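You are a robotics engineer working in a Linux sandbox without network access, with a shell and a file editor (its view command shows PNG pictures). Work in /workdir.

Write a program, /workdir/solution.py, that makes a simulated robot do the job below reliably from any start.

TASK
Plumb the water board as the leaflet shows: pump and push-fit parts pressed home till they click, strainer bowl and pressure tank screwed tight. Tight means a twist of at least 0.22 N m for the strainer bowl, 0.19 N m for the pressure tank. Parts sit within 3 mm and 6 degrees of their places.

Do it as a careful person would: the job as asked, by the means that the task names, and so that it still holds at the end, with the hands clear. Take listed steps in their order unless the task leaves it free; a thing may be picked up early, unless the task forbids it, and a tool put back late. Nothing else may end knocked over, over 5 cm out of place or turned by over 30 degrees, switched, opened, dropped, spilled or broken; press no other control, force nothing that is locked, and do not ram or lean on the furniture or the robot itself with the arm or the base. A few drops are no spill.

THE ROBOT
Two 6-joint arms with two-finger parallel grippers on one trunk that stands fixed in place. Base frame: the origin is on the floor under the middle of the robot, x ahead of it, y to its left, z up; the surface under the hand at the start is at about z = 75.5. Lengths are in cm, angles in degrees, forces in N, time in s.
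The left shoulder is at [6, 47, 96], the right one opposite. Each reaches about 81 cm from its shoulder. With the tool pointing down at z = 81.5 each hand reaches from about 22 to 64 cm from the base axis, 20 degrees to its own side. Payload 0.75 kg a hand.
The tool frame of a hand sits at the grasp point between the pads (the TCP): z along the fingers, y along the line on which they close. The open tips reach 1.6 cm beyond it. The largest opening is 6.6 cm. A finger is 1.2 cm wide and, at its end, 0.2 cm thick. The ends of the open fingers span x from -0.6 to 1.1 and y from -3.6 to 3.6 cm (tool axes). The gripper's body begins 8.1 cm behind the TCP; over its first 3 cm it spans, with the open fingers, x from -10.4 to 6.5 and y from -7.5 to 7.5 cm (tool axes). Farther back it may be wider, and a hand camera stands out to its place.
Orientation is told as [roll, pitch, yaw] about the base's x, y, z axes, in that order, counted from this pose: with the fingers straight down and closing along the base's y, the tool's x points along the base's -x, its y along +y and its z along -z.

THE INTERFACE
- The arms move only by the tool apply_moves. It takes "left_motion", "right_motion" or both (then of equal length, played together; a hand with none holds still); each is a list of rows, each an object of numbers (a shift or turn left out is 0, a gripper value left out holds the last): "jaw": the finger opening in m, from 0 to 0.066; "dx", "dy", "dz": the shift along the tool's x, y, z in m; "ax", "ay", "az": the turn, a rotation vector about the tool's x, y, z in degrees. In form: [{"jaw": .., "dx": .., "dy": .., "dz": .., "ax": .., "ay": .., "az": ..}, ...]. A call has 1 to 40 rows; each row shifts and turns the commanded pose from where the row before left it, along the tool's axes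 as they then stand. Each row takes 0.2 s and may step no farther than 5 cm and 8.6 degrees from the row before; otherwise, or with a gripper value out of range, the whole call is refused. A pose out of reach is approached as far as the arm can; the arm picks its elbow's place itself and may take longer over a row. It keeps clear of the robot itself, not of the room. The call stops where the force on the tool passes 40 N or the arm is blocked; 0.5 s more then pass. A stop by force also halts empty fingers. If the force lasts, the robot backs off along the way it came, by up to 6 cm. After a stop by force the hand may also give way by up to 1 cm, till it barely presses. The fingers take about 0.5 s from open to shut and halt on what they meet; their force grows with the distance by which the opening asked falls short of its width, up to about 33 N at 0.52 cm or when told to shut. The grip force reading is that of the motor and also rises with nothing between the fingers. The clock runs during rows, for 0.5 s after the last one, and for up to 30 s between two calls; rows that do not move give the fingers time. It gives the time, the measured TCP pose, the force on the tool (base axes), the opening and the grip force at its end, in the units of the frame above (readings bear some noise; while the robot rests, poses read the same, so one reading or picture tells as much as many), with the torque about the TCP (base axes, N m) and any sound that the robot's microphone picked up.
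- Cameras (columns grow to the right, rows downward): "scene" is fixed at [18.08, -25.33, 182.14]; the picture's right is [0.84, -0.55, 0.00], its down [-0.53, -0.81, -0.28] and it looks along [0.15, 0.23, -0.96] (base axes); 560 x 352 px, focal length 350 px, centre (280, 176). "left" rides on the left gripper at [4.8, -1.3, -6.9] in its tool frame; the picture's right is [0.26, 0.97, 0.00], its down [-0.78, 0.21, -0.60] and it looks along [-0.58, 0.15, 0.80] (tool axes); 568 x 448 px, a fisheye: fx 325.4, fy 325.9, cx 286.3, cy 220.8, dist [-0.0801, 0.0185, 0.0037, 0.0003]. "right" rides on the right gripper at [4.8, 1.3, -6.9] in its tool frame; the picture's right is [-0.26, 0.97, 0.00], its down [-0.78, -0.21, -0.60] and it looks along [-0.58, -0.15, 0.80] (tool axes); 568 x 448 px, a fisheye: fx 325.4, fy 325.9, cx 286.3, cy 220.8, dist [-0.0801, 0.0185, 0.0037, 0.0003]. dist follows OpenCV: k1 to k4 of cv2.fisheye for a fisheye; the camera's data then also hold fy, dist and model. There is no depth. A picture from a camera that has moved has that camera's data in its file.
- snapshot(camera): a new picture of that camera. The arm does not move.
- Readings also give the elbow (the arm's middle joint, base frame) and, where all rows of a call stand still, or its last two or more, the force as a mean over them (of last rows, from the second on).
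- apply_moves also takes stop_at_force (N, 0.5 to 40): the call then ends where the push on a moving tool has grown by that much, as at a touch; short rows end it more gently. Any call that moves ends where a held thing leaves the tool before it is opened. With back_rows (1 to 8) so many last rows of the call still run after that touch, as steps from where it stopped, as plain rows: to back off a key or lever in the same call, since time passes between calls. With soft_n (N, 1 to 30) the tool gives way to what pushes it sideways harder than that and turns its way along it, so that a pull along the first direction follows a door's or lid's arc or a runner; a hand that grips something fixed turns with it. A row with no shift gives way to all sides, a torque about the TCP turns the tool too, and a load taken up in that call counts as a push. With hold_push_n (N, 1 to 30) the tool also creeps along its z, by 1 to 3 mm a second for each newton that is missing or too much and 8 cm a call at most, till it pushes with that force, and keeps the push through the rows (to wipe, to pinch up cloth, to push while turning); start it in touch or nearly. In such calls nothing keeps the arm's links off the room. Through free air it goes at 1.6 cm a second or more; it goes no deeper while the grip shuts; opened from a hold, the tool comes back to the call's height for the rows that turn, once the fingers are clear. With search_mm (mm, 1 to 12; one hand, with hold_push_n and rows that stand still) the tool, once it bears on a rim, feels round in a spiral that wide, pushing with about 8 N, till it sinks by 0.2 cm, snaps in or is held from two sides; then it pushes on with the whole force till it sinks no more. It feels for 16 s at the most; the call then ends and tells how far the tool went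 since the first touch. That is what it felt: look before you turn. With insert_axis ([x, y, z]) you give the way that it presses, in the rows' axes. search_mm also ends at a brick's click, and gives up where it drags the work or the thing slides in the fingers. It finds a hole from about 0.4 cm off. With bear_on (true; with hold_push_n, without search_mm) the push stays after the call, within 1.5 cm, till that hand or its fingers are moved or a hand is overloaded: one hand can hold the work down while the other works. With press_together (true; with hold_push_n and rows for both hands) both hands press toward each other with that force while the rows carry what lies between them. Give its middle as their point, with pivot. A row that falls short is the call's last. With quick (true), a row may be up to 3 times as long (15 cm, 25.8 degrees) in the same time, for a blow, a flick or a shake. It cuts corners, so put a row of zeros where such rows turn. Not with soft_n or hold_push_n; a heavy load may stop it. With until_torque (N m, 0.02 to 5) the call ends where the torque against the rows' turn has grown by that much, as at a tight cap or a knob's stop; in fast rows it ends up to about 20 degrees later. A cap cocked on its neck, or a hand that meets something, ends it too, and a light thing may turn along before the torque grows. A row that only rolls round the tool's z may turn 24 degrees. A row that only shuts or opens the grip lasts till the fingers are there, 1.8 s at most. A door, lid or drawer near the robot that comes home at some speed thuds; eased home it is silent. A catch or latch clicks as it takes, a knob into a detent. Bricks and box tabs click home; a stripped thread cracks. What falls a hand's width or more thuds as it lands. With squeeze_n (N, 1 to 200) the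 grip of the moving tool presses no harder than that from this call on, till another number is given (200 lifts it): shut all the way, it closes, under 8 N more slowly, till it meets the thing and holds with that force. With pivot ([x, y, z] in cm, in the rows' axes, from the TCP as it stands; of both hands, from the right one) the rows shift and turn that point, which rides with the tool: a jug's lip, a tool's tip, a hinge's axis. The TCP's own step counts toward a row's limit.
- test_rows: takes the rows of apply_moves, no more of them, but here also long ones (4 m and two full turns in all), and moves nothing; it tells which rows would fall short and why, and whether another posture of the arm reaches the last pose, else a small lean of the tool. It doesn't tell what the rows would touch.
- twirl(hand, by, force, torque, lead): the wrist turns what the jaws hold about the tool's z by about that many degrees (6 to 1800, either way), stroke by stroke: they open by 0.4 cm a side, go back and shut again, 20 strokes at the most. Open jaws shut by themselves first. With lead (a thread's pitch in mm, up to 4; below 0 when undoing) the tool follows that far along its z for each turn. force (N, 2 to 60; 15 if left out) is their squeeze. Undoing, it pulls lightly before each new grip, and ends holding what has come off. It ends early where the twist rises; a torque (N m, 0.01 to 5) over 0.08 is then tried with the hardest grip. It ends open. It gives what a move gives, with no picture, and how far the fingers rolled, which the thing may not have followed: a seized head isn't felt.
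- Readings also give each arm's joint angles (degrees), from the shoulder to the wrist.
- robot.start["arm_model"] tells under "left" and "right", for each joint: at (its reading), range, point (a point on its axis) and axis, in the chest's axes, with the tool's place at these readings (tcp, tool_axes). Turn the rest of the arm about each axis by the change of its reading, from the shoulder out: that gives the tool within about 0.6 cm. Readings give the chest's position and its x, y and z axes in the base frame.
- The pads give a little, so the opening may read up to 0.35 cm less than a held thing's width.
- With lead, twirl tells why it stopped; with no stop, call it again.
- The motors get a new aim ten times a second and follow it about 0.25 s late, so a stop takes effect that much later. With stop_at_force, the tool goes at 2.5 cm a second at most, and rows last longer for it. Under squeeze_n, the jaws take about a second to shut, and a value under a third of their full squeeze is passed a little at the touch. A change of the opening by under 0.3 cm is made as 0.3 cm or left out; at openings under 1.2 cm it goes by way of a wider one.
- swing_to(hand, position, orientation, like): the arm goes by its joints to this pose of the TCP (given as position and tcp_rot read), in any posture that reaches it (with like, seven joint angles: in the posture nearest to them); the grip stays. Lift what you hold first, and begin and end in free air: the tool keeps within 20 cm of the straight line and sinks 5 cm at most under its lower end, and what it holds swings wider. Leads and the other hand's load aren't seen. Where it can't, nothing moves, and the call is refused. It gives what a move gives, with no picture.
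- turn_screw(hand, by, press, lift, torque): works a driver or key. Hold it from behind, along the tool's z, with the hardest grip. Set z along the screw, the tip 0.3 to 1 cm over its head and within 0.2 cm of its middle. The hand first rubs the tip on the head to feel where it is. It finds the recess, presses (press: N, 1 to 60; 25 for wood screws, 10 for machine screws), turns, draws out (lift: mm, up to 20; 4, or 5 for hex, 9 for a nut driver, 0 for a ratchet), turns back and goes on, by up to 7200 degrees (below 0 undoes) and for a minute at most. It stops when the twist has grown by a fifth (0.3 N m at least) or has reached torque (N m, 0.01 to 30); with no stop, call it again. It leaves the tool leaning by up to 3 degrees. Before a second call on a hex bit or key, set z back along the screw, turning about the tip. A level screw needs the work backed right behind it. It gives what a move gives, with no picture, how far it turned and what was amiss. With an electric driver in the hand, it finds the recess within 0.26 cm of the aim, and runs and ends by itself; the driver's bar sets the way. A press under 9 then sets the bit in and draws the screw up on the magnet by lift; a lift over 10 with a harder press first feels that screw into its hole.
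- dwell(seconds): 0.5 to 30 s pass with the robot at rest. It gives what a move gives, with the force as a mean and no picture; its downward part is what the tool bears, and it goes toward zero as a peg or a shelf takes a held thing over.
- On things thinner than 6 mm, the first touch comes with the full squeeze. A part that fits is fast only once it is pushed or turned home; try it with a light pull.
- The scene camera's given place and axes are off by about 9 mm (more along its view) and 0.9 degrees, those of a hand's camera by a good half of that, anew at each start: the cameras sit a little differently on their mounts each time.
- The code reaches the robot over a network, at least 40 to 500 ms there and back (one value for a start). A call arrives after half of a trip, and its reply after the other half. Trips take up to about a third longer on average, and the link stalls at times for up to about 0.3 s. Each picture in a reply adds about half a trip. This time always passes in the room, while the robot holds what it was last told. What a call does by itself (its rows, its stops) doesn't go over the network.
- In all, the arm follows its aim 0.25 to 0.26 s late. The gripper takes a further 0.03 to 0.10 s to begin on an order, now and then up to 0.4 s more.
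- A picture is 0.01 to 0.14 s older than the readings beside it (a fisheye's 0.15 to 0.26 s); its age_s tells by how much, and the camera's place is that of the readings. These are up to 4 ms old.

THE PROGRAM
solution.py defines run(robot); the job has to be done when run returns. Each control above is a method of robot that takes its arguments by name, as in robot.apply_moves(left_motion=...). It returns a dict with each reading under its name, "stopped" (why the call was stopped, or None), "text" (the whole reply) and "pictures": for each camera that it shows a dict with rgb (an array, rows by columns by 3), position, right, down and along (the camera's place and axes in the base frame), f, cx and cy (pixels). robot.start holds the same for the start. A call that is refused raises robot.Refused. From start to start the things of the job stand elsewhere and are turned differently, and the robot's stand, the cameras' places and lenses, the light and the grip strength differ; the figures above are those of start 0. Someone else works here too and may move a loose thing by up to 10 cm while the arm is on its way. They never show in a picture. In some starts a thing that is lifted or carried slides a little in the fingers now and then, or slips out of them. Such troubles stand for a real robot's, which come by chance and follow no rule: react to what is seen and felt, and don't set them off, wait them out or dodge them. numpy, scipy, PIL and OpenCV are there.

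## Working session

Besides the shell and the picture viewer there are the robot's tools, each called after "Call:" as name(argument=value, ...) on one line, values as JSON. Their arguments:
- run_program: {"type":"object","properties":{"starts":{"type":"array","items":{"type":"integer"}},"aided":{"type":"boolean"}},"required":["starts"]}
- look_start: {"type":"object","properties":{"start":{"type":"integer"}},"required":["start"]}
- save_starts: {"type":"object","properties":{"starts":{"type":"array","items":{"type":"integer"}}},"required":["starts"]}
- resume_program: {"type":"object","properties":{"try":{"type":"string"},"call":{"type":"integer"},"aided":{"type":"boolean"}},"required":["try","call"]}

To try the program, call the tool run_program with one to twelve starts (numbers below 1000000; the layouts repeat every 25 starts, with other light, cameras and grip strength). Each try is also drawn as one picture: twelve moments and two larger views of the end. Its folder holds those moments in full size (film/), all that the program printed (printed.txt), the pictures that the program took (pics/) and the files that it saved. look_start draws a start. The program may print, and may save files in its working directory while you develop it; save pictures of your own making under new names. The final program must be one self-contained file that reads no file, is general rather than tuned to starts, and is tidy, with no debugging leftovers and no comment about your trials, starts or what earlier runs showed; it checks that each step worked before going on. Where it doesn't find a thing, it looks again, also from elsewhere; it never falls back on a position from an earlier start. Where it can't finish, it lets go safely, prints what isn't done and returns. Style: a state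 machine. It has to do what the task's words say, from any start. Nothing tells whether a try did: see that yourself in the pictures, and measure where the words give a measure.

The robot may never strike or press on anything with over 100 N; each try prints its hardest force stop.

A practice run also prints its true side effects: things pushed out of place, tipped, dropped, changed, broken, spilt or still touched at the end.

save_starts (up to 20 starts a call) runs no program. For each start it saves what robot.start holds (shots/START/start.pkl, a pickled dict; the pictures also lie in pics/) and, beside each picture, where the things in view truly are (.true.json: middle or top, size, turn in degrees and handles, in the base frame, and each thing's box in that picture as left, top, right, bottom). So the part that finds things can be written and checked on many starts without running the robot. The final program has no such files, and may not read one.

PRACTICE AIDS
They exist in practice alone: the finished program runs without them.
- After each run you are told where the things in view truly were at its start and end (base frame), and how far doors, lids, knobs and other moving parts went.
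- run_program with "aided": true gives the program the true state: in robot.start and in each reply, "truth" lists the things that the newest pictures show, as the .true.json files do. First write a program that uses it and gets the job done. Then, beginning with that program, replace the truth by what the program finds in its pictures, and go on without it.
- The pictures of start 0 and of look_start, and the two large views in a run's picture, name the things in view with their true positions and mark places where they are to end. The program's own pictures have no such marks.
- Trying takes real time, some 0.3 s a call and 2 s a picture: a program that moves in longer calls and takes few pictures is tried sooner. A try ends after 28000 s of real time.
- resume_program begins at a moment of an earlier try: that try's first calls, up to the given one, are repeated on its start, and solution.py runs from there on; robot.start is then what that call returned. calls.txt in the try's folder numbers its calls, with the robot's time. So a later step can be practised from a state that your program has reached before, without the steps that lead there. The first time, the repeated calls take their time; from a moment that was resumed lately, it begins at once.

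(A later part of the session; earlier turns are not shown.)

View /workdir/tmp/a.png

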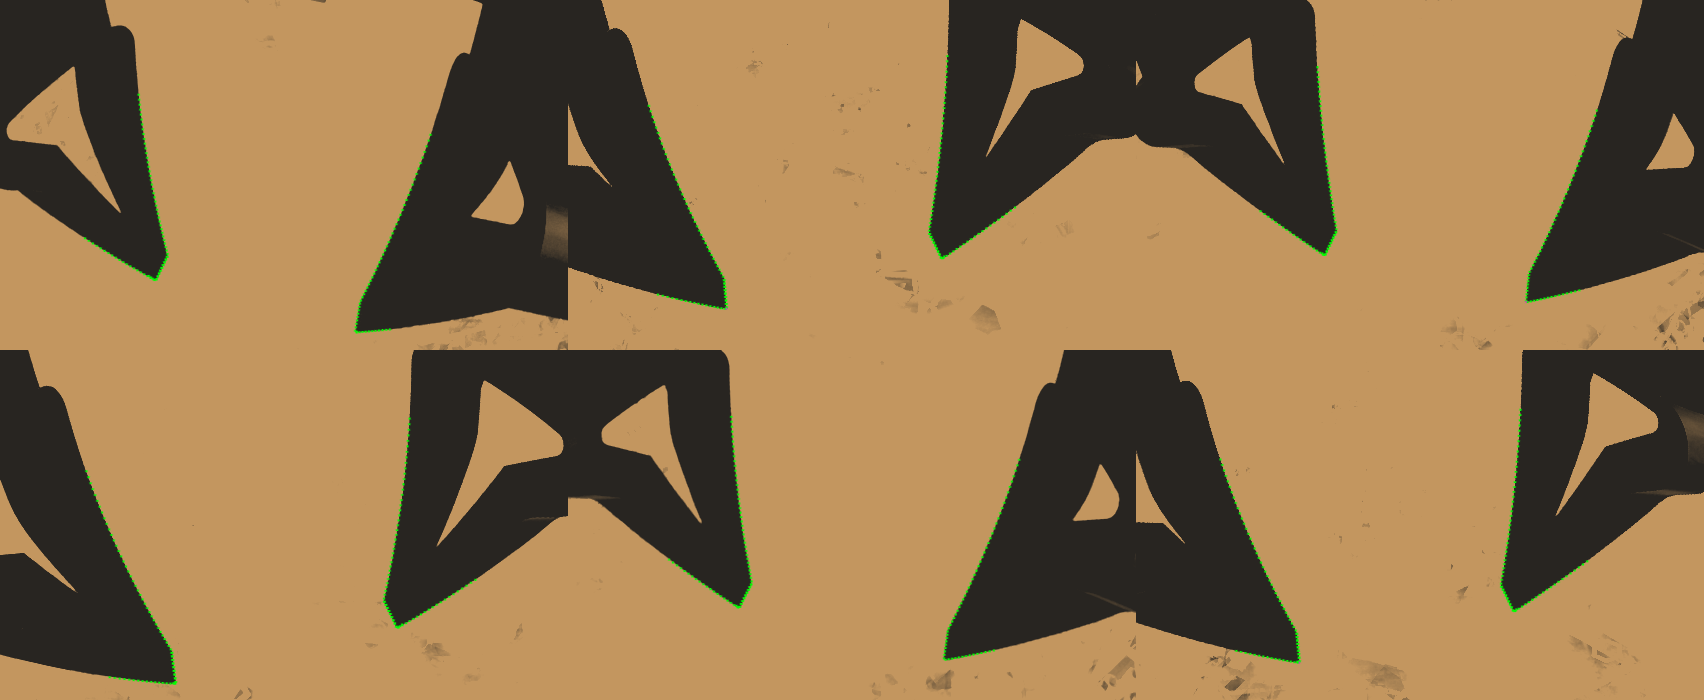

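```bash
cd /workdir; ls; wc -l src/* dev/*; cat src/00_head.py src/05_trace.py src/10_math.py src/20_solids.py
```

```text
dev
pics
runs
shots
solution.py
src
start0
tmp
     21 src/00_head.py
      2 src/05_trace.py
    121 src/10_math.py
    201 src/20_solids.py
    151 src/30_parts.py
    102 src/35_jobs.py
    204 src/40_fit.py
    185 src/50_arm.py
    202 src/55_rig.py
    206 src/60_eyes.py
    190 src/62_find.py
    148 src/65_plan.py
    174 src/70_job.py
      0 dev/P.json
     22 dev/S.py
      0 dev/__pycache__
      3 dev/build.py
     43 dev/dims.py
     11 dev/ed.py
     13 dev/exp.py
     36 dev/exp1.py
     17 dev/exp2.py
     43 dev/exp3.py
     34 dev/geo.py
     63 dev/lib0.py
    100 dev/models.py
     22 dev/tru.py
     60 dev/wrap.py
   2374 total
"""Plumbs the water board as its leaflet shows.

Lengths are in cm, angles in degrees, forces in N. A pose is a 4 x 4 matrix in the base frame.

The hand cameras place everything: solid models of the board and its parts are fitted to the edges
in their pictures. The same fits correct the arms' kinematics. A planner picks grips that both
reach and clear the surroundings, and a state machine works through the leaflet's steps.
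"""
import collections
import contextlib
import copy
import functools
import itertools

import cv2
import numpy as np
from scipy.spatial import ConvexHull
from scipy.spatial.distance import cdist
from scipy.spatial.transform import Rotation

cv2.setNumThreads(1)
def trace(*words, **things):
    pass
# ---------------------------------------------------------------- poses

X, Y, Z = np.eye(3)


def unit(v):
    v = np.asarray(v, float)
    return v / (np.linalg.norm(v, axis=-1, keepdims=True) + 1e-12)


def norm(v):
    return np.linalg.norm(v, axis=-1)


def dot(a, b):
    return np.einsum('...i,...i->...', a, b)


def angle(a, b):
    return np.degrees(np.arccos(np.clip(dot(unit(a), unit(b)), -1, 1)))


def wrap(degrees):
    return (degrees + 180) % 360 - 180


def heading(v):
    return np.degrees(np.arctan2(v[..., 1], v[..., 0]))


def pose(rotation=None, position=(0, 0, 0)):
    result = np.eye(4)
    if rotation is not None:
        result[:3, :3] = rotation
    result[:3, 3] = position
    return result


def shift(x, y=None, z=None):
    return pose(None, x if y is None else (x, y, z))


def translations(steps):
    result = np.tile(np.eye(4), (len(steps), 1, 1))
    result[:, :3, 3] = steps
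    return result


def turn(axis, degrees):
    """Pose of a pure rotation; a stack of them for an array of angles."""
    radians = np.radians(degrees)[..., None, None]
    cross = np.cross(np.eye(3), unit(axis))
    result = np.zeros(radians.shape[:-2] + (4, 4))
    result[..., :3, :3] = np.eye(3) + np.sin(radians) * cross + (1 - np.cos(radians)) * (cross @ cross)
    result[..., 3, 3] = 1
    return result


def turn_about(point, axis, degrees):
    return shift(point) @ turn(axis, degrees) @ shift(-np.asarray(point, float))


def swing(point, start, end):
    """The least turn about the point that takes one direction into another."""
    return turn_about(point, np.cross(start, end), angle(start, end))


def inverse(poses):
    result = np.zeros_like(poses)
    result[..., :3, :3] = np.swapaxes(poses[..., :3, :3], -1, -2)
    result[..., :3, 3] = -np.einsum('...ji,...j->...i', poses[..., :3, :3], poses[..., :3, 3])
    result[..., 3, 3] = 1
    return result


def carry(poses, points):
    """The points moved by a pose, or by each of a stack of poses."""
    points = np.asarray(points, float)
    moved = points @ np.swapaxes(poses[..., :3, :3], -1, -2)
    return moved + (poses[..., :3, 3] if points.ndim == 1 else poses[..., None, :3, 3])


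def nudged(start, step):
    """The pose turned about its own origin by step[:3] and shifted by step[3:], in base axes."""
    return pose(Rotation.from_rotvec(step[:3], degrees=True).as_matrix() @ start[:3, :3], start[:3, 3] + step[3:])


def offset(start, end):
    """The step that nudges start into end."""
    rotation = Rotation.from_matrix(end[..., :3, :3] @ np.swapaxes(start[..., :3, :3], -1, -2))
    return np.concatenate([rotation.as_rotvec(degrees=True), end[..., :3, 3] - start[..., :3, 3]], -1)


def apart(a, b):
    """Distance and angle between two poses."""
    step = offset(a, b)
    return norm(step[3:]), norm(step[:3])


def frame(z_axis, y_hint, position=(0, 0, 0)):
    z_axis = unit(z_axis)
    x_axis = unit(np.cross(y_hint, z_axis))
    return pose(np.column_stack([x_axis, np.cross(z_axis, x_axis), z_axis]), position)


def across(axis):
    """Two unit vectors square to the axis and to each other."""
    first = unit(np.cross(axis, X if abs(axis[0]) < 0.8 else Y))
    return first, np.cross(axis, first)


def stiffness(degrees, cm):
    """Information matrix of a pose that is known to so many degrees and cm along the base axes."""
    return np.diag(1 / np.r_[np.broadcast_to(degrees, 3), np.broadcast_to(cm, 3)].astype(float) ** 2)


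def tied(body, hinge, degrees, cm):
    """The same for a body that can turn and shift by so much about and along the axes of a hinge pose."""
    matrix = np.kron(np.eye(2), hinge[:3, :3].T)
    matrix[3:, :3] = hinge[:3, :3].T @ np.radians(np.cross(np.eye(3), hinge[:3, 3] - body.position)).T
    return matrix.T @ stiffness(degrees, cm) @ matrix
# ---------------------------------------------------------------- solid models

MAX_FACES = 16


class Rod:
    """A cylinder or cone from a to b. trust weighs its edges in a fit; 0 only hides what is behind."""

    def __init__(self, a, b, radius, colour, cap=None, end_radius=None, trust=1.0, rims=(1, 1)):
        self.a = np.array(a, float)
        self.length = norm(np.array(b, float) - self.a)
        self.axis = unit(np.array(b, float) - self.a)
        self.radii = radius, radius if end_radius is None else end_radius
        self.colour, self.cap = colour, cap or colour
        self.trust, self.rims = trust, rims
        self.middle = self.a + self.axis * self.length / 2
        self.reach = np.hypot(self.length / 2, max(self.radii))

    def edges(self, eye, spacing):
        """Points, tangents and steps along the rims and along the outline seen from the eye."""
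        u, v = across(self.axis)
        found = []
        for radius, height, wanted in zip(self.radii, (0, self.length), self.rims):
            if wanted:
                count = int(np.clip(round(6.28 * radius / spacing / 4) * 4, 12, 64))
                t = np.linspace(0, 2 * np.pi, count, endpoint=False)[:, None]
                found.append((self.a + height * self.axis + radius * (np.cos(t) * u + np.sin(t) * v),
                              np.cos(t) * v - np.sin(t) * u, 6.28 * radius / count))
        count = int(min(round(self.length / spacing), 60))
        if count:
            e, slope = eye - self.a, (self.radii[1] - self.radii[0]) / self.length
            cosine = (self.radii[0] + slope * (e @ self.axis)) / (np.hypot(e @ u, e @ v) + 1e-9)
            heights = (np.arange(count)[:, None] + 0.5) * self.length / count
            for side in (-1, 1):
                t = np.arctan2(e @ v, e @ u) + side * np.arccos(np.clip(cosine, -1, 1))
                radial = np.cos(t) * u + np.sin(t) * v
                along = self.axis + slope * radial
                found.append((self.a + self.radii[0] * radial + heights * along,
                              np.tile(unit(along), (count, 1)), self.length / count))
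        return found

    def distance(self, points):
        relative = points - self.middle
        height = relative @ self.axis
        radial = np.sqrt(np.maximum(dot(relative, relative) - height ** 2, 0))
        radial = radial - np.interp(height, (-self.length / 2, self.length / 2), self.radii)
        axial = np.abs(height) - self.length / 2
        return np.hypot(np.maximum(radial, 0), np.maximum(axial, 0)) + np.minimum(np.maximum(radial, axial), 0)


class Hull:
    """A convex solid with flat faces; faces that look up have the cap's colour."""

    def __init__(self, corners, colour, cap=None, trust=1.0):
        self.corners = np.array(corners, float)
        self.colour, self.cap, self.trust = colour, cap or colour, trust
        hull = ConvexHull(self.corners)
        self.faces = hull.equations[np.unique(hull.equations.round(4) + 0.0, axis=0, return_index=True)[1]]
        on_face = np.abs(self.corners @ self.faces[:, :3].T + self.faces[:, 3]) < 1e-3
        self.lines = [(i, j) for i, j in itertools.combinations(sorted(hull.vertices), 2)
                      if (on_face[i] & on_face[j]).sum() >= 2]
        self.middle = self.corners.mean(0)
        self.reach = norm(self.corners - self.middle).max()

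    def edges(self, eye, spacing):
        found = []
        for i, j in self.lines:
            line = self.corners[j] - self.corners[i]
            count = int(min(round(norm(line) / spacing), 40))
            if count:
                found.append((self.corners[i] + (np.arange(count)[:, None] + 0.5) / count * line,
                              np.tile(unit(line), (count, 1)), norm(line) / count))
        return found

    def distance(self, points):
        return (points @ self.faces[:, :3].T + self.faces[:, 3]).max(-1)


def box(xs, ys, zs, colour, cap=None, trust=1.0):
    return Hull(list(itertools.product(xs, ys, zs)), colour, cap, trust)


def upright(x, y, z0, z1, radius, colour, cap=None, **options):
    return Rod((x, y, z0), (x, y, z1), radius, colour, cap, **options)


class Shape:
    """Solids that move together."""

    def __init__(self, solids, spacing=0.3):
        self.solids, self.spacing = solids, spacing
        rods = [s for s in solids if isinstance(s, Rod)]
        hulls = [s for s in solids if isinstance(s, Hull)]
        ordered = rods + hulls
        self.rod_count = len(rods)
        self.middles = np.array([s.middle for s in ordered])
        self.reaches = np.array([s.reach for s in ordered])
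        self.colours = np.array([(s.colour, s.cap) for s in ordered], float)
        self.trusts = np.array([s.trust for s in ordered], float)
        self.rods = np.array([(*s.a, *s.axis, s.length, *s.radii) for s in rods]).reshape(-1, 9)
        self.faces = np.array([np.resize(s.faces, (MAX_FACES, 4)) for s in hulls]).reshape(-1, MAX_FACES, 4)
        self.middle = (self.middles.min(0) + self.middles.max(0)) / 2
        self.reach = (norm(self.middles - self.middle) + self.reaches).max()

    def edges(self, eye):
        """Points, tangents, steps and trust of all edges that a fit may use."""
        found = [(p, t, np.full(len(p), step), np.full(len(p), s.trust))
                 for s in self.solids if s.trust > 0 for p, t, step in s.edges(eye, self.spacing)]
        return [np.concatenate(column) for column in zip(*found)]

    def distance(self, points, within):
        """Distance of each point from the shape; exact only where it is under within."""
        result = np.array(np.broadcast_to(within, len(points)), float)
        for solid in self.solids:
            near = np.flatnonzero(norm(points - solid.middle) - solid.reach < result)
            if len(near):
                result[near] = np.minimum(result[near], solid.distance(points[near]))
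        return result

    def marks(self):
        """Points spread evenly over the shape's edges."""
        points = np.vstack([self.edges(self.middle + 1000 * eye)[0] for eye in (X + 0.1 * Z, Y + 0.1 * Z)])
        chosen, gaps = [], norm(points - self.middle) + 100
        for _ in range(40):
            chosen.append(points[gaps.argmax()])
            gaps = np.minimum(gaps, norm(points - chosen[-1]))
        return np.array(chosen)

    def cast(self, eye, rays):
        """Depth, colour and trust of what each ray from the eye meets first."""
        towards = self.middles - eye
        along = rays @ towards.T
        ray, solid = np.nonzero((dot(towards, towards) - along ** 2 < self.reaches ** 2) & (along > -self.reaches))
        depth, cap = np.empty(len(ray)), np.empty(len(ray), int)
        rod = solid < self.rod_count
        with np.errstate(divide='ignore', invalid='ignore'):
            depth[rod], cap[rod] = self._meet_rods(eye, rays[ray[rod]], self.rods[solid[rod]])
            depth[~rod], cap[~rod] = self._meet_hulls(eye, rays[ray[~rod]], self.faces[solid[~rod] - self.rod_count])
        order = np.argsort(-depth)
        result = np.full(len(rays), np.inf), np.zeros((len(rays), 3)), np.zeros(len(rays))
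        for column, values in zip(result, (depth, self.colours[solid, cap], self.trusts[solid])):
            column[ray[order]] = values[order]
        return result

    @staticmethod
    def _meet_rods(eye, rays, rods):
        start, axis, length, r0, r1 = eye - rods[:, :3], rods[:, 3:6], *rods[:, 6:].T
        slope, h0, dh = (r1 - r0) / length, dot(start, axis), dot(rays, axis)
        radius = r0 - 0.002 + slope * h0
        a = 1 - dh ** 2 * (1 + slope ** 2)
        b = dot(start, rays) - h0 * dh - radius * slope * dh
        c = dot(start, start) - h0 ** 2 - radius ** 2
        side = (-b - np.sqrt(b * b - a * c)) / a
        height = h0 + side * dh
        side = np.where((side > 0) & (height >= 0) & (height <= length), side, np.inf)
        end = (np.where(dh < 0, length, 0) - h0) / dh
        end = np.where((end > 0) & (a * end ** 2 + 2 * b * end + c <= 0), end, np.inf)
        return np.minimum(side, end), (end < side) & (dh < 0)

    @staticmethod
    def _meet_hulls(eye, rays, faces):
        rate = dot(faces[..., :3], rays[:, None])
        t = -(faces[..., :3] @ eye + faces[..., 3] + 0.001) / rate
        entries = np.where(rate < 0, t, -np.inf)
        entry, leave = entries.max(1), np.where(rate >= 0, t, np.inf).min(1)
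        top = faces[np.arange(len(rays)), entries.argmax(1), 2] > 0.9
        return np.where((entry < leave) & (leave > 0), np.maximum(entry, 0), np.inf), top


class Body:
    """A shape at a pose."""

    def __init__(self, name, shape, at=None):
        self.name, self.shape, self.pose = name, shape, at

    @property
    def position(self):
        return self.pose[:3, 3]

    @property
    def middle(self):
        return carry(self.pose, self.shape.middle)

    def distance(self, points, within):
        return self.shape.distance(carry(inverse(self.pose), points), within)


def cast(bodies, eye, rays):
    """Depth, colour, trust and index of the body that each ray meets first."""
    depth, colour = np.full(len(rays), np.inf), np.tile(np.array(WOOD, float), (len(rays), 1))
    trust, index = np.ones(len(rays)), np.full(len(rays), -1)
    for i, body in enumerate(bodies):
        towards = body.middle - eye
        near = np.flatnonzero(towards @ towards - (rays @ towards) ** 2 < body.shape.reach ** 2)
        if len(near):
            d, c, t = body.shape.cast(carry(inverse(body.pose), eye), rays[near] @ body.pose[:3, :3])
            nearer = d < depth[near]
            hit = near[nearer]
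            depth[hit], colour[hit], trust[hit], index[hit] = d[nearer], c[nearer], t[nearer], i
    return depth, colour, trust, indexwc: dev/__pycache__: Is a directory
```

```bash
cd /workdir; cat src/30_parts.py src/35_jobs.py
```

```text
# ---------------------------------------------------------------- the things of the job

WOOD, PALE_WOOD, PLY_EDGE, HOLE = (195, 150, 95), (235, 200, 130), (150, 115, 60), (95, 70, 40)
BROWN, WHITE, PAPER = (98, 72, 58), (222, 212, 196), (185, 172, 152)
GREY, DARK_GREY, BLACK, BORE = (150, 147, 138), (85, 82, 75), (40, 37, 33), (80, 70, 58)
SKY, AZURE, BRASS, YELLOW = (80, 130, 180), (58, 100, 155), (150, 98, 22), (230, 195, 60)
CLEAR, MESH, RUBBER, STEEL = (180, 162, 125), (125, 100, 72), (222, 80, 50), (170, 158, 138)
PAINTS = {'blue': (52, 70, 122), 'red': (160, 44, 30), 'green': (58, 100, 43)}

TABLE, BOARD_TOP, RACK_TOP = 74.0, 75.5, 76.2
MANIFOLD_X, PORT_TOP = 7.5, 4.0
PORTS = {'blue': 17.0, 'red': 11.8, 'green': 6.6, 'link': 1.0, 'gauge': -4.2, 'tank': -11.5, 'stop': -17.8}
CRADLE, STRAINER, OUTLET = (-4.5, -3.5), (-7.0, 16.0), (-9.0, 10.0)


def hexagon(x, y, z0, z1, radius, colour, cap=None):
    corners = np.radians(np.arange(0, 360, 60))
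    return Hull([(x + radius * np.cos(t), y + radius * np.sin(t), z) for t in corners for z in (z0, z1)], colour, cap)


def patch(x, y, z, half_x, half_y, colour):
    return box((x - half_x, x + half_x), (y - half_y, y + half_y), (z - 0.3, z + 0.01), colour)


def socket(x, y, foot, top, colour, collet=SKY):
    """An upright push-fit socket with its coloured collet."""
    return [upright(x, y, foot, top - 0.04, 1.09, colour, rims=(0, 1), trust=0.5),
            upright(x, y, top - 0.3, top, 0.96, collet, rims=(0, 1), trust=2),
            upright(x, y, top - 0.1, top + 0.01, 0.6, min(colour, BORE), rims=(0, 1), trust=2)]


def board_shape():
    x, (cx, cy), (sx, sy) = MANIFOLD_X, CRADLE, STRAINER
    solids = [box((-12.5, 12.5), (-20.5, 20.5), (-1.5, 0), PLY_EDGE, BROWN, trust=0.3),
              Rod((x, -19.3, 1.3), (x, 18.8, 1.3), 1.1, WHITE, trust=0.5),
              hexagon(x, PORTS['tank'], 3.0, 4.08, 1.44, (150, 90, 15), (250, 200, 90)),
              hexagon(x, PORTS['tank'], 3.8, 4.09, 0.89, (90, 50, 10)),
              upright(x, PORTS['tank'], 1.3, 3.0, 1.15, (120, 75, 15), rims=(0, 0), trust=0.5),
              upright(sx, sy, 0, 2.22, 2.7, BLACK, (48, 45, 40)),
              upright(sx, sy, 2.22, 3.48, 1.92, BLACK, (52, 49, 44), rims=(0, 1)),
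              upright(sx, sy, 3.4, 3.49, 1.38, (28, 26, 24), rims=(0, 1)),
              Rod((sx, sy, 1.3), (*OUTLET, 1.3), 0.75, BLACK, rims=(0, 0), trust=0.3),
              Rod((sx, sy, 1.3), (sx, sy + 4.4, 1.3), 0.8, BLACK, trust=0)]
    solids += socket(*OUTLET, 0, PORT_TOP, BLACK)
    for name, y in PORTS.items():
        if name != 'tank':
            solids += socket(x, y, 1.3, PORT_TOP, WHITE)
    for y in (14.4, 3.8, -7.8):
        solids += [Rod((x, y - 0.5, 1.3), (x, y + 0.5, 1.3), 1.17, (115, 112, 105)),
                   box((x - 2, x + 2), (y - 0.5, y + 0.5), (0, 0.25), DARK_GREY, trust=0)]
    for k in (-1, 1):
        solids += [box((cx + k * 2.41, cx + k * 3.01), (cy - 6.62, cy + 6.62), (0, 0.8), DARK_GREY, GREY),
                   box((cx - 3.01, cx + 3.01), (cy + k * 6.02, cy + k * 6.62), (0, 0.8), DARK_GREY, GREY),
                   patch(cx + k, -7.5, 0.02, 0.41, 0.41, (210, 140, 30))]
        solids += [upright(k * 11.3, y, 0, 0.1, 0.4, (200, 195, 185), rims=(0, 1)) for y in (-19.3, 19.3)]
    return Shape(solids, 0.4)


def stand_shape(half_x, half_y, holes, extras=()):
    """A parts board with its square holes."""
    plate = box((-half_x, half_x), (-half_y, half_y), (TABLE - RACK_TOP, 0), (190, 155, 90), PALE_WOOD, trust=0.5)
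    return Shape([plate, *extras] + [patch(x, y, 0, half, half, HOLE) for x, y, half in holes], 0.4)


def rack_shape():
    holes = [(-4.5, -5.5, 1.24), (-4.5, 6, 0.64), (-11.5, -4.5, 0.64)] + [(3.5, y, 0.64) for y in (-5.2, 0, 5.2)]
    extras = [box((-7.5, -1.5), (0.1, 0.9), (0, 0.8), WOOD, trust=0), upright(-4.5, 0.5, 0.8, 1.6, 0.4, WOOD, trust=0)]
    return stand_shape(15.5, 8.5, holes, extras)


def holder_shape():
    return stand_shape(9.5, 8, [(-6, 4.5, 0.65), (-6, -4.5, 0.65), (-0.5, 4.5, 0.65), (7, 4.5, 0.65), (4, -4, 0.84)])


def leaflet_shape():
    return Shape([Hull([(x, y, z) for y in (-21, 21) for x, z in ((0, 0), (14, 26.5), (19.3, 0))], PAPER)], 1.0)


def wall_shape():
    """The corner of the room that juts into the table, in the board's frame."""
    return Shape([box((25.5, 70), (-100, -38), (-1.5, 120), PAPER, trust=-1)])


def pump_shape():
    head = [(k * (2.58 - inset), y, z) for k in (-1, 1) for inset, z in ((0, 1.2), (0, 5.95), (0.45, 6.4))
            for y in (2.0 + inset, 7.07 - inset)]
    return Shape([box((-2.33, 2.33), (-5.9, 5.9), (0, 0.8), BLACK, trust=0.5),
                  Rod((0, -7.0, 3.68), (0, 2.0, 3.68), 2.44, BLACK),
                  Rod((0, -7.5, 3.68), (0, -7.0, 3.68), 2.14, GREY, trust=0.5),
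                  Rod((0, 7.07, 3.68), (0, 8.0, 3.68), 1.4, BLACK, trust=0.5),
                  Hull(head, AZURE, trust=0.4), patch(0, 4.57, 6.4, 0.81, 1.81, WHITE),
                  Rod((-4.5, 4.5, 1.7), (4.5, 4.5, 1.7), 0.8, BLACK, trust=0),
                  *socket(-4.5, 4.5, 1.0, 3.96, BLACK), *socket(4.5, 4.5, 1.0, 3.96, BLACK)])


def link_shape(span, colour):
    solids = [Rod((0, -span / 2, 4.05), (0, span / 2, 4.05), 0.58, colour, rims=(0, 0))]
    for k in (-1, 1):
        y = k * span / 2
        solids += [upright(0, y, 0, 1.73, 0.58, colour, rims=(1, 0)), upright(0, y, 1.73, 4.8, 1.03, WHITE),
                   Rod((0, y, 4.05), (0, y - k * 2.26, 4.05), 1.03, WHITE, rims=(0, 1)),
                   upright(0, y, 4.8, 5.1, 1.03, WHITE, end_radius=0.75, rims=(0, 1), trust=0.5)]
    return Shape(solids, 0.25)


def tank_shape():
    return Shape([upright(0, 0, 0, 1.06, 0.78, BRASS, rims=(1, 0)), upright(0, 0, 1.06, 1.84, 1.37, BRASS, trust=0.1),
                  upright(0, 0, 1.84, 3.33, 1.1, AZURE, end_radius=2.79, trust=0.5),
                  upright(0, 0, 3.33, 5.77, 2.79, AZURE, rims=(0, 0)), upright(0, 0, 5.77, 8.81, 2.79, WHITE),
                  upright(0, 0, 8.81, 10.49, 2.79, AZURE, rims=(0, 1)),
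                  upright(0, 0, 10.49, 11.06, 2.79, AZURE, end_radius=2.52, rims=(0, 1), trust=0.5),
                  upright(0, 0, 11.06, 12.3, 2.52, AZURE, end_radius=0.6, rims=(0, 0), trust=0.5),
                  upright(0, 0, 12.3, 13.4, 0.42, BLACK)])


def gauge_shape():
    return Shape([upright(0, 0, 0, 1.9, 0.58, BRASS, rims=(1, 0), trust=2), upright(0, 0, 1.9, 2.65, 0.88, BRASS, trust=0.1),
                  upright(0, 0, 2.65, 4.7, 2.1, STEEL, (120, 114, 104), trust=0.5),
                  upright(0, 0, 4.6, 4.71, 1.96, (235, 228, 215), rims=(0, 1))], 0.25)


def stop_shape():
    return Shape([upright(0, 0, 0, 1.73, 0.59, YELLOW, rims=(1, 0)), upright(0, 0, 1.73, 3.15, 0.9, YELLOW),
                  upright(0, 0, 3.15, 3.3, 0.9, YELLOW, end_radius=0.72, rims=(0, 1))], 0.15)


def screen_shape():
    return Shape([upright(0, 0, 0, 0.22, 1.2, (160, 140, 115), trust=0.2),
                  upright(0, 0, 0.22, 3.78, 1.1, MESH, rims=(0, 0), trust=0.5), upright(0, 0, 3.78, 4, 1.2, WHITE),
                  upright(0, 0, 3.9, 4.01, 0.91, (110, 90, 68), rims=(0, 1))], 0.2)


def ring_shape():
    points = [(2.32 * np.cos(t), 2.32 * np.sin(t), 0.2) for t in np.radians(np.arange(0, 361, 18))]
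    return Shape([Rod(a, b, 0.2, RUBBER, rims=(0, 0)) for a, b in zip(points, points[1:])], 0.35)


def bowl_shape():
    return Shape([upright(0, 0, 0, 1.6, 2.6, CLEAR, trust=0.5), upright(0, 0, 1.6, 4.3, 2.35, CLEAR),
                  upright(0, 0, 4.3, 4.8, 2.35, CLEAR, end_radius=1.9, rims=(0, 1))])


def riser_shape(colour):
    return Shape([upright(0, 0, 0, 6.2, 0.59, colour),
                  upright(0, 0, 6.1, 6.21, 0.42, tuple(0.27 * c for c in colour), rims=(0, 1))], 0.2)


def valve_shape(colour):
    return Shape([*socket(0, 0, 0, 5.59, WHITE, tuple(0.8 * c + 50 for c in colour)),
                  Rod((0, 0, 2.85), (-1.7, 0, 2.85), 0.72, colour, rims=(0, 0), trust=0.5),
                  Rod((-1.97, -1.4, 2.85), (-1.97, 1.4, 2.85), 0.38, colour)], 0.2)
# ---------------------------------------------------------------- parts, their grips and their seats

PAD = np.array([0.4, 0.0, 0.9])          # the middle of the finger pads, in the tool frame
LEANS, SPINS = np.arange(0, 181, 10), np.arange(0, 360, 10)

# A round stretch of a part where it may be gripped. bite is how far the fingertips pass its middle.
# passing marks one that serves only to hand the part over.
Handle = collections.namedtuple('Handle', 'middle axis diameter bite cost passing', defaults=(0.7, 0, False))


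class Part(Body):
    """A loose part.

    seat is its place in the board's frame, depth how far it sinks into that place, and joint how it
    is fixed there. folds tells how often it looks the same in a full turn about its z; 0 means round.
    """

    def __init__(self, name, shape, seat, depth, joint, handles, folds=0, pinch=(0, 200), weight=0.2, two_ended=False,
                 faint=0.4):
        super().__init__(name, shape)
        self.seat, self.depth, self.joint, self.handles = seat, depth, joint, handles
        self.folds, self.pinch, self.weight, self.two_ended = folds, pinch, weight, two_ended
        self.faint, self.fitted, self.leans = faint, False, False

    def grips(self):
        return Grips(self)


class Grips:
    """All ways to hold a part, as poses of the tool in its frame, with the spins about a handle side by side."""

    def __init__(self, part):
        self.poses = np.concatenate([
            frame(h.axis, across(h.axis)[0], h.middle) @ turn(Z, SPINS) @ turn(Y, 180 - lean) @ turn(Z, roll)
            @ shift(-PAD[0], 0, h.bite - FINGERTIP) for h in part.handles for lean in LEANS for roll in (0, 180)])
        self.widths, self.costs, self.loose = np.repeat(
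            [(h.diameter, h.cost, np.inf if h.passing else 0) for h in part.handles], len(self.poses) // len(part.handles), 0).T
        self.handles = [h for h in part.handles for _ in range(len(self.poses) // len(part.handles))]
        self.openings = np.minimum(self.widths + 1.4, OPEN)
        stride = 1 if part.folds else len(SPINS)
        for width, opening in set(zip(self.widths, self.openings)):
            chosen = np.flatnonzero(self.widths == width)
            for jaw, back in ((width + 0.3, 0), (opening, 0), (opening, 1.5), (opening, 3)):
                balls = placed(self.poses[chosen[::stride]] @ shift(0, 0, -back), hand_balls(jaw))
                gaps = part.shape.distance(balls[..., :3].reshape(-1, 3), 4.0).reshape(balls.shape[:2]) - balls[..., 3]
                self.costs[chosen[np.repeat(gaps.min(1), stride) < 0]] = np.inf

    def nearest(self, grip):
        """The cost of working with the listed grip that is most like this one."""
        unlike = norm(carry(self.poses, PAD) - carry(grip, PAD)) + angle(self.poses[:, :3, 2], grip[:3, 2]) / 30
        return self.loose[np.where(np.isfinite(self.costs), unlike, np.inf).argmin()]

    def beside(self, grip, width, wanted=True):
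        """The cost of each grip for a second hand, while a first one holds the part with this grip."""
        costs, first = np.full(len(self.costs), np.inf), placed(grip, np.vstack([hand_balls(width), finger_balls(width + 1)]))
        for second in np.unique(self.widths):
            chosen = np.flatnonzero(np.isfinite(self.costs) & (self.widths == second) & wanted
                                    & (angle(self.poses[:, :3, 2], grip[:3, 2]) > 45))
            for part in np.array_split(chosen, len(chosen) // 100 + 1):
                balls = placed(self.poses[part], np.vstack([hand_balls(second), finger_balls(second + 1.4)]))
                costs[part] = tightness(ball_gaps(balls, first) - 0.15) * 2
        return costs


def make_parts():
    """The parts in the leaflet's order."""
    def port(name, z):
        return shift(MANIFOLD_X, PORTS[name], z)

    def link(name, span, colour, seat):
        handles = [Handle((0, 0, 4.05), Y, 1.16, 0.9)]
        handles += [Handle((0, k * span / 2, z), Z, diameter, cost=1, passing=True)
                    for k in (-1, 1) for z, diameter in ((3.4, 2.06), (0.7, 1.16))]
        return Part(name, link_shape(span, colour), seat, 1.7, 'push', handles, folds=2)

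    stem = PORT_TOP - 1.72
    parts = [
        Part('pump', pump_shape(), shift(*CRADLE, 0), 0.8, 'push',
             [Handle((0, 0.2, 3.68), Y, 4.88, 1.2), Handle((0, -4.5, 3.68), Y, 4.88, 1.2, 8, True)], folds=1, weight=3),
        Part('screen', screen_shape(), shift(*STRAINER, 2.6), 0.9, 'set',
             [Handle((0, 0, 3.2), Z, 2.3), Handle((0, 0, 0.8), Z, 2.3, cost=1, passing=True)], pinch=(0, 8),
             two_ended=True),
        Part('ring', ring_shape(), shift(*STRAINER, 2.22), 1.3, 'set', [Handle((0, 0, 0.2), Z, 5.0, 0.45)], pinch=(4.85, 200),
             two_ended=True),
        Part('bowl', bowl_shape(), shift(*STRAINER, 2.5), 1.0, 'screw', [Handle((0, 0, 3.2), Z, 4.7, 1.0)], faint=0.2),
        link('short link', 7.5, BLACK, shift(MANIFOLD_X - 3.75, PORTS['link'], stem) @ turn(Z, 90)),
        link('long link', 9.0, PAINTS['blue'], shift(OUTLET[0], OUTLET[1] - 4.5, stem)),
        Part('tank', tank_shape(), port('tank', 3.03), 1.05, 'screw',
             [Handle((0, 0, z), Z, 5.58, 1.2, cost) for z, cost in ((9.3, 0.5), (7.0, 0), (4.5, 1))], weight=1.5),
        Part('stop', stop_shape(), port('stop', stem), 1.7, 'push',
             [Handle((0, 0, 2.65), Z, 1.8, 0.55), Handle((0, 0, 0.7), Z, 1.18, 0.5, 1, True)]),
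        Part('gauge', gauge_shape(), port('gauge', stem), 1.7, 'push',
             [Handle((0, 0, 3.8), Z, 4.2, 0.8), Handle((0, 0, 0.8), Z, 1.16, cost=1, passing=True)], weight=0.6)]
    parts += [Part(f'{colour} riser', riser_shape(PAINTS[colour]), port(colour, stem), 1.7, 'push',
                   [Handle((0, 0, 4.6), Z, 1.18, 0.9), Handle((0, 0, 3.4), Z, 1.18, 0.9, 0.5),
                    Handle((0, 0, 1.4), Z, 1.18, 0.9, 0.5, True)], two_ended=True)
              for colour in ('green', 'red', 'blue')]
    parts += [Part(f'{colour} valve', valve_shape(PAINTS[colour]), port(colour, stem + 4.5), 1.7, 'push',
                   [Handle((0, 0, 4.5), Z, 2.16, 0.8), Handle((0, 0, 1.1), Z, 2.16, cost=1, passing=True)], folds=1)
              for colour in ('green', 'red', 'blue')]
    return parts
```

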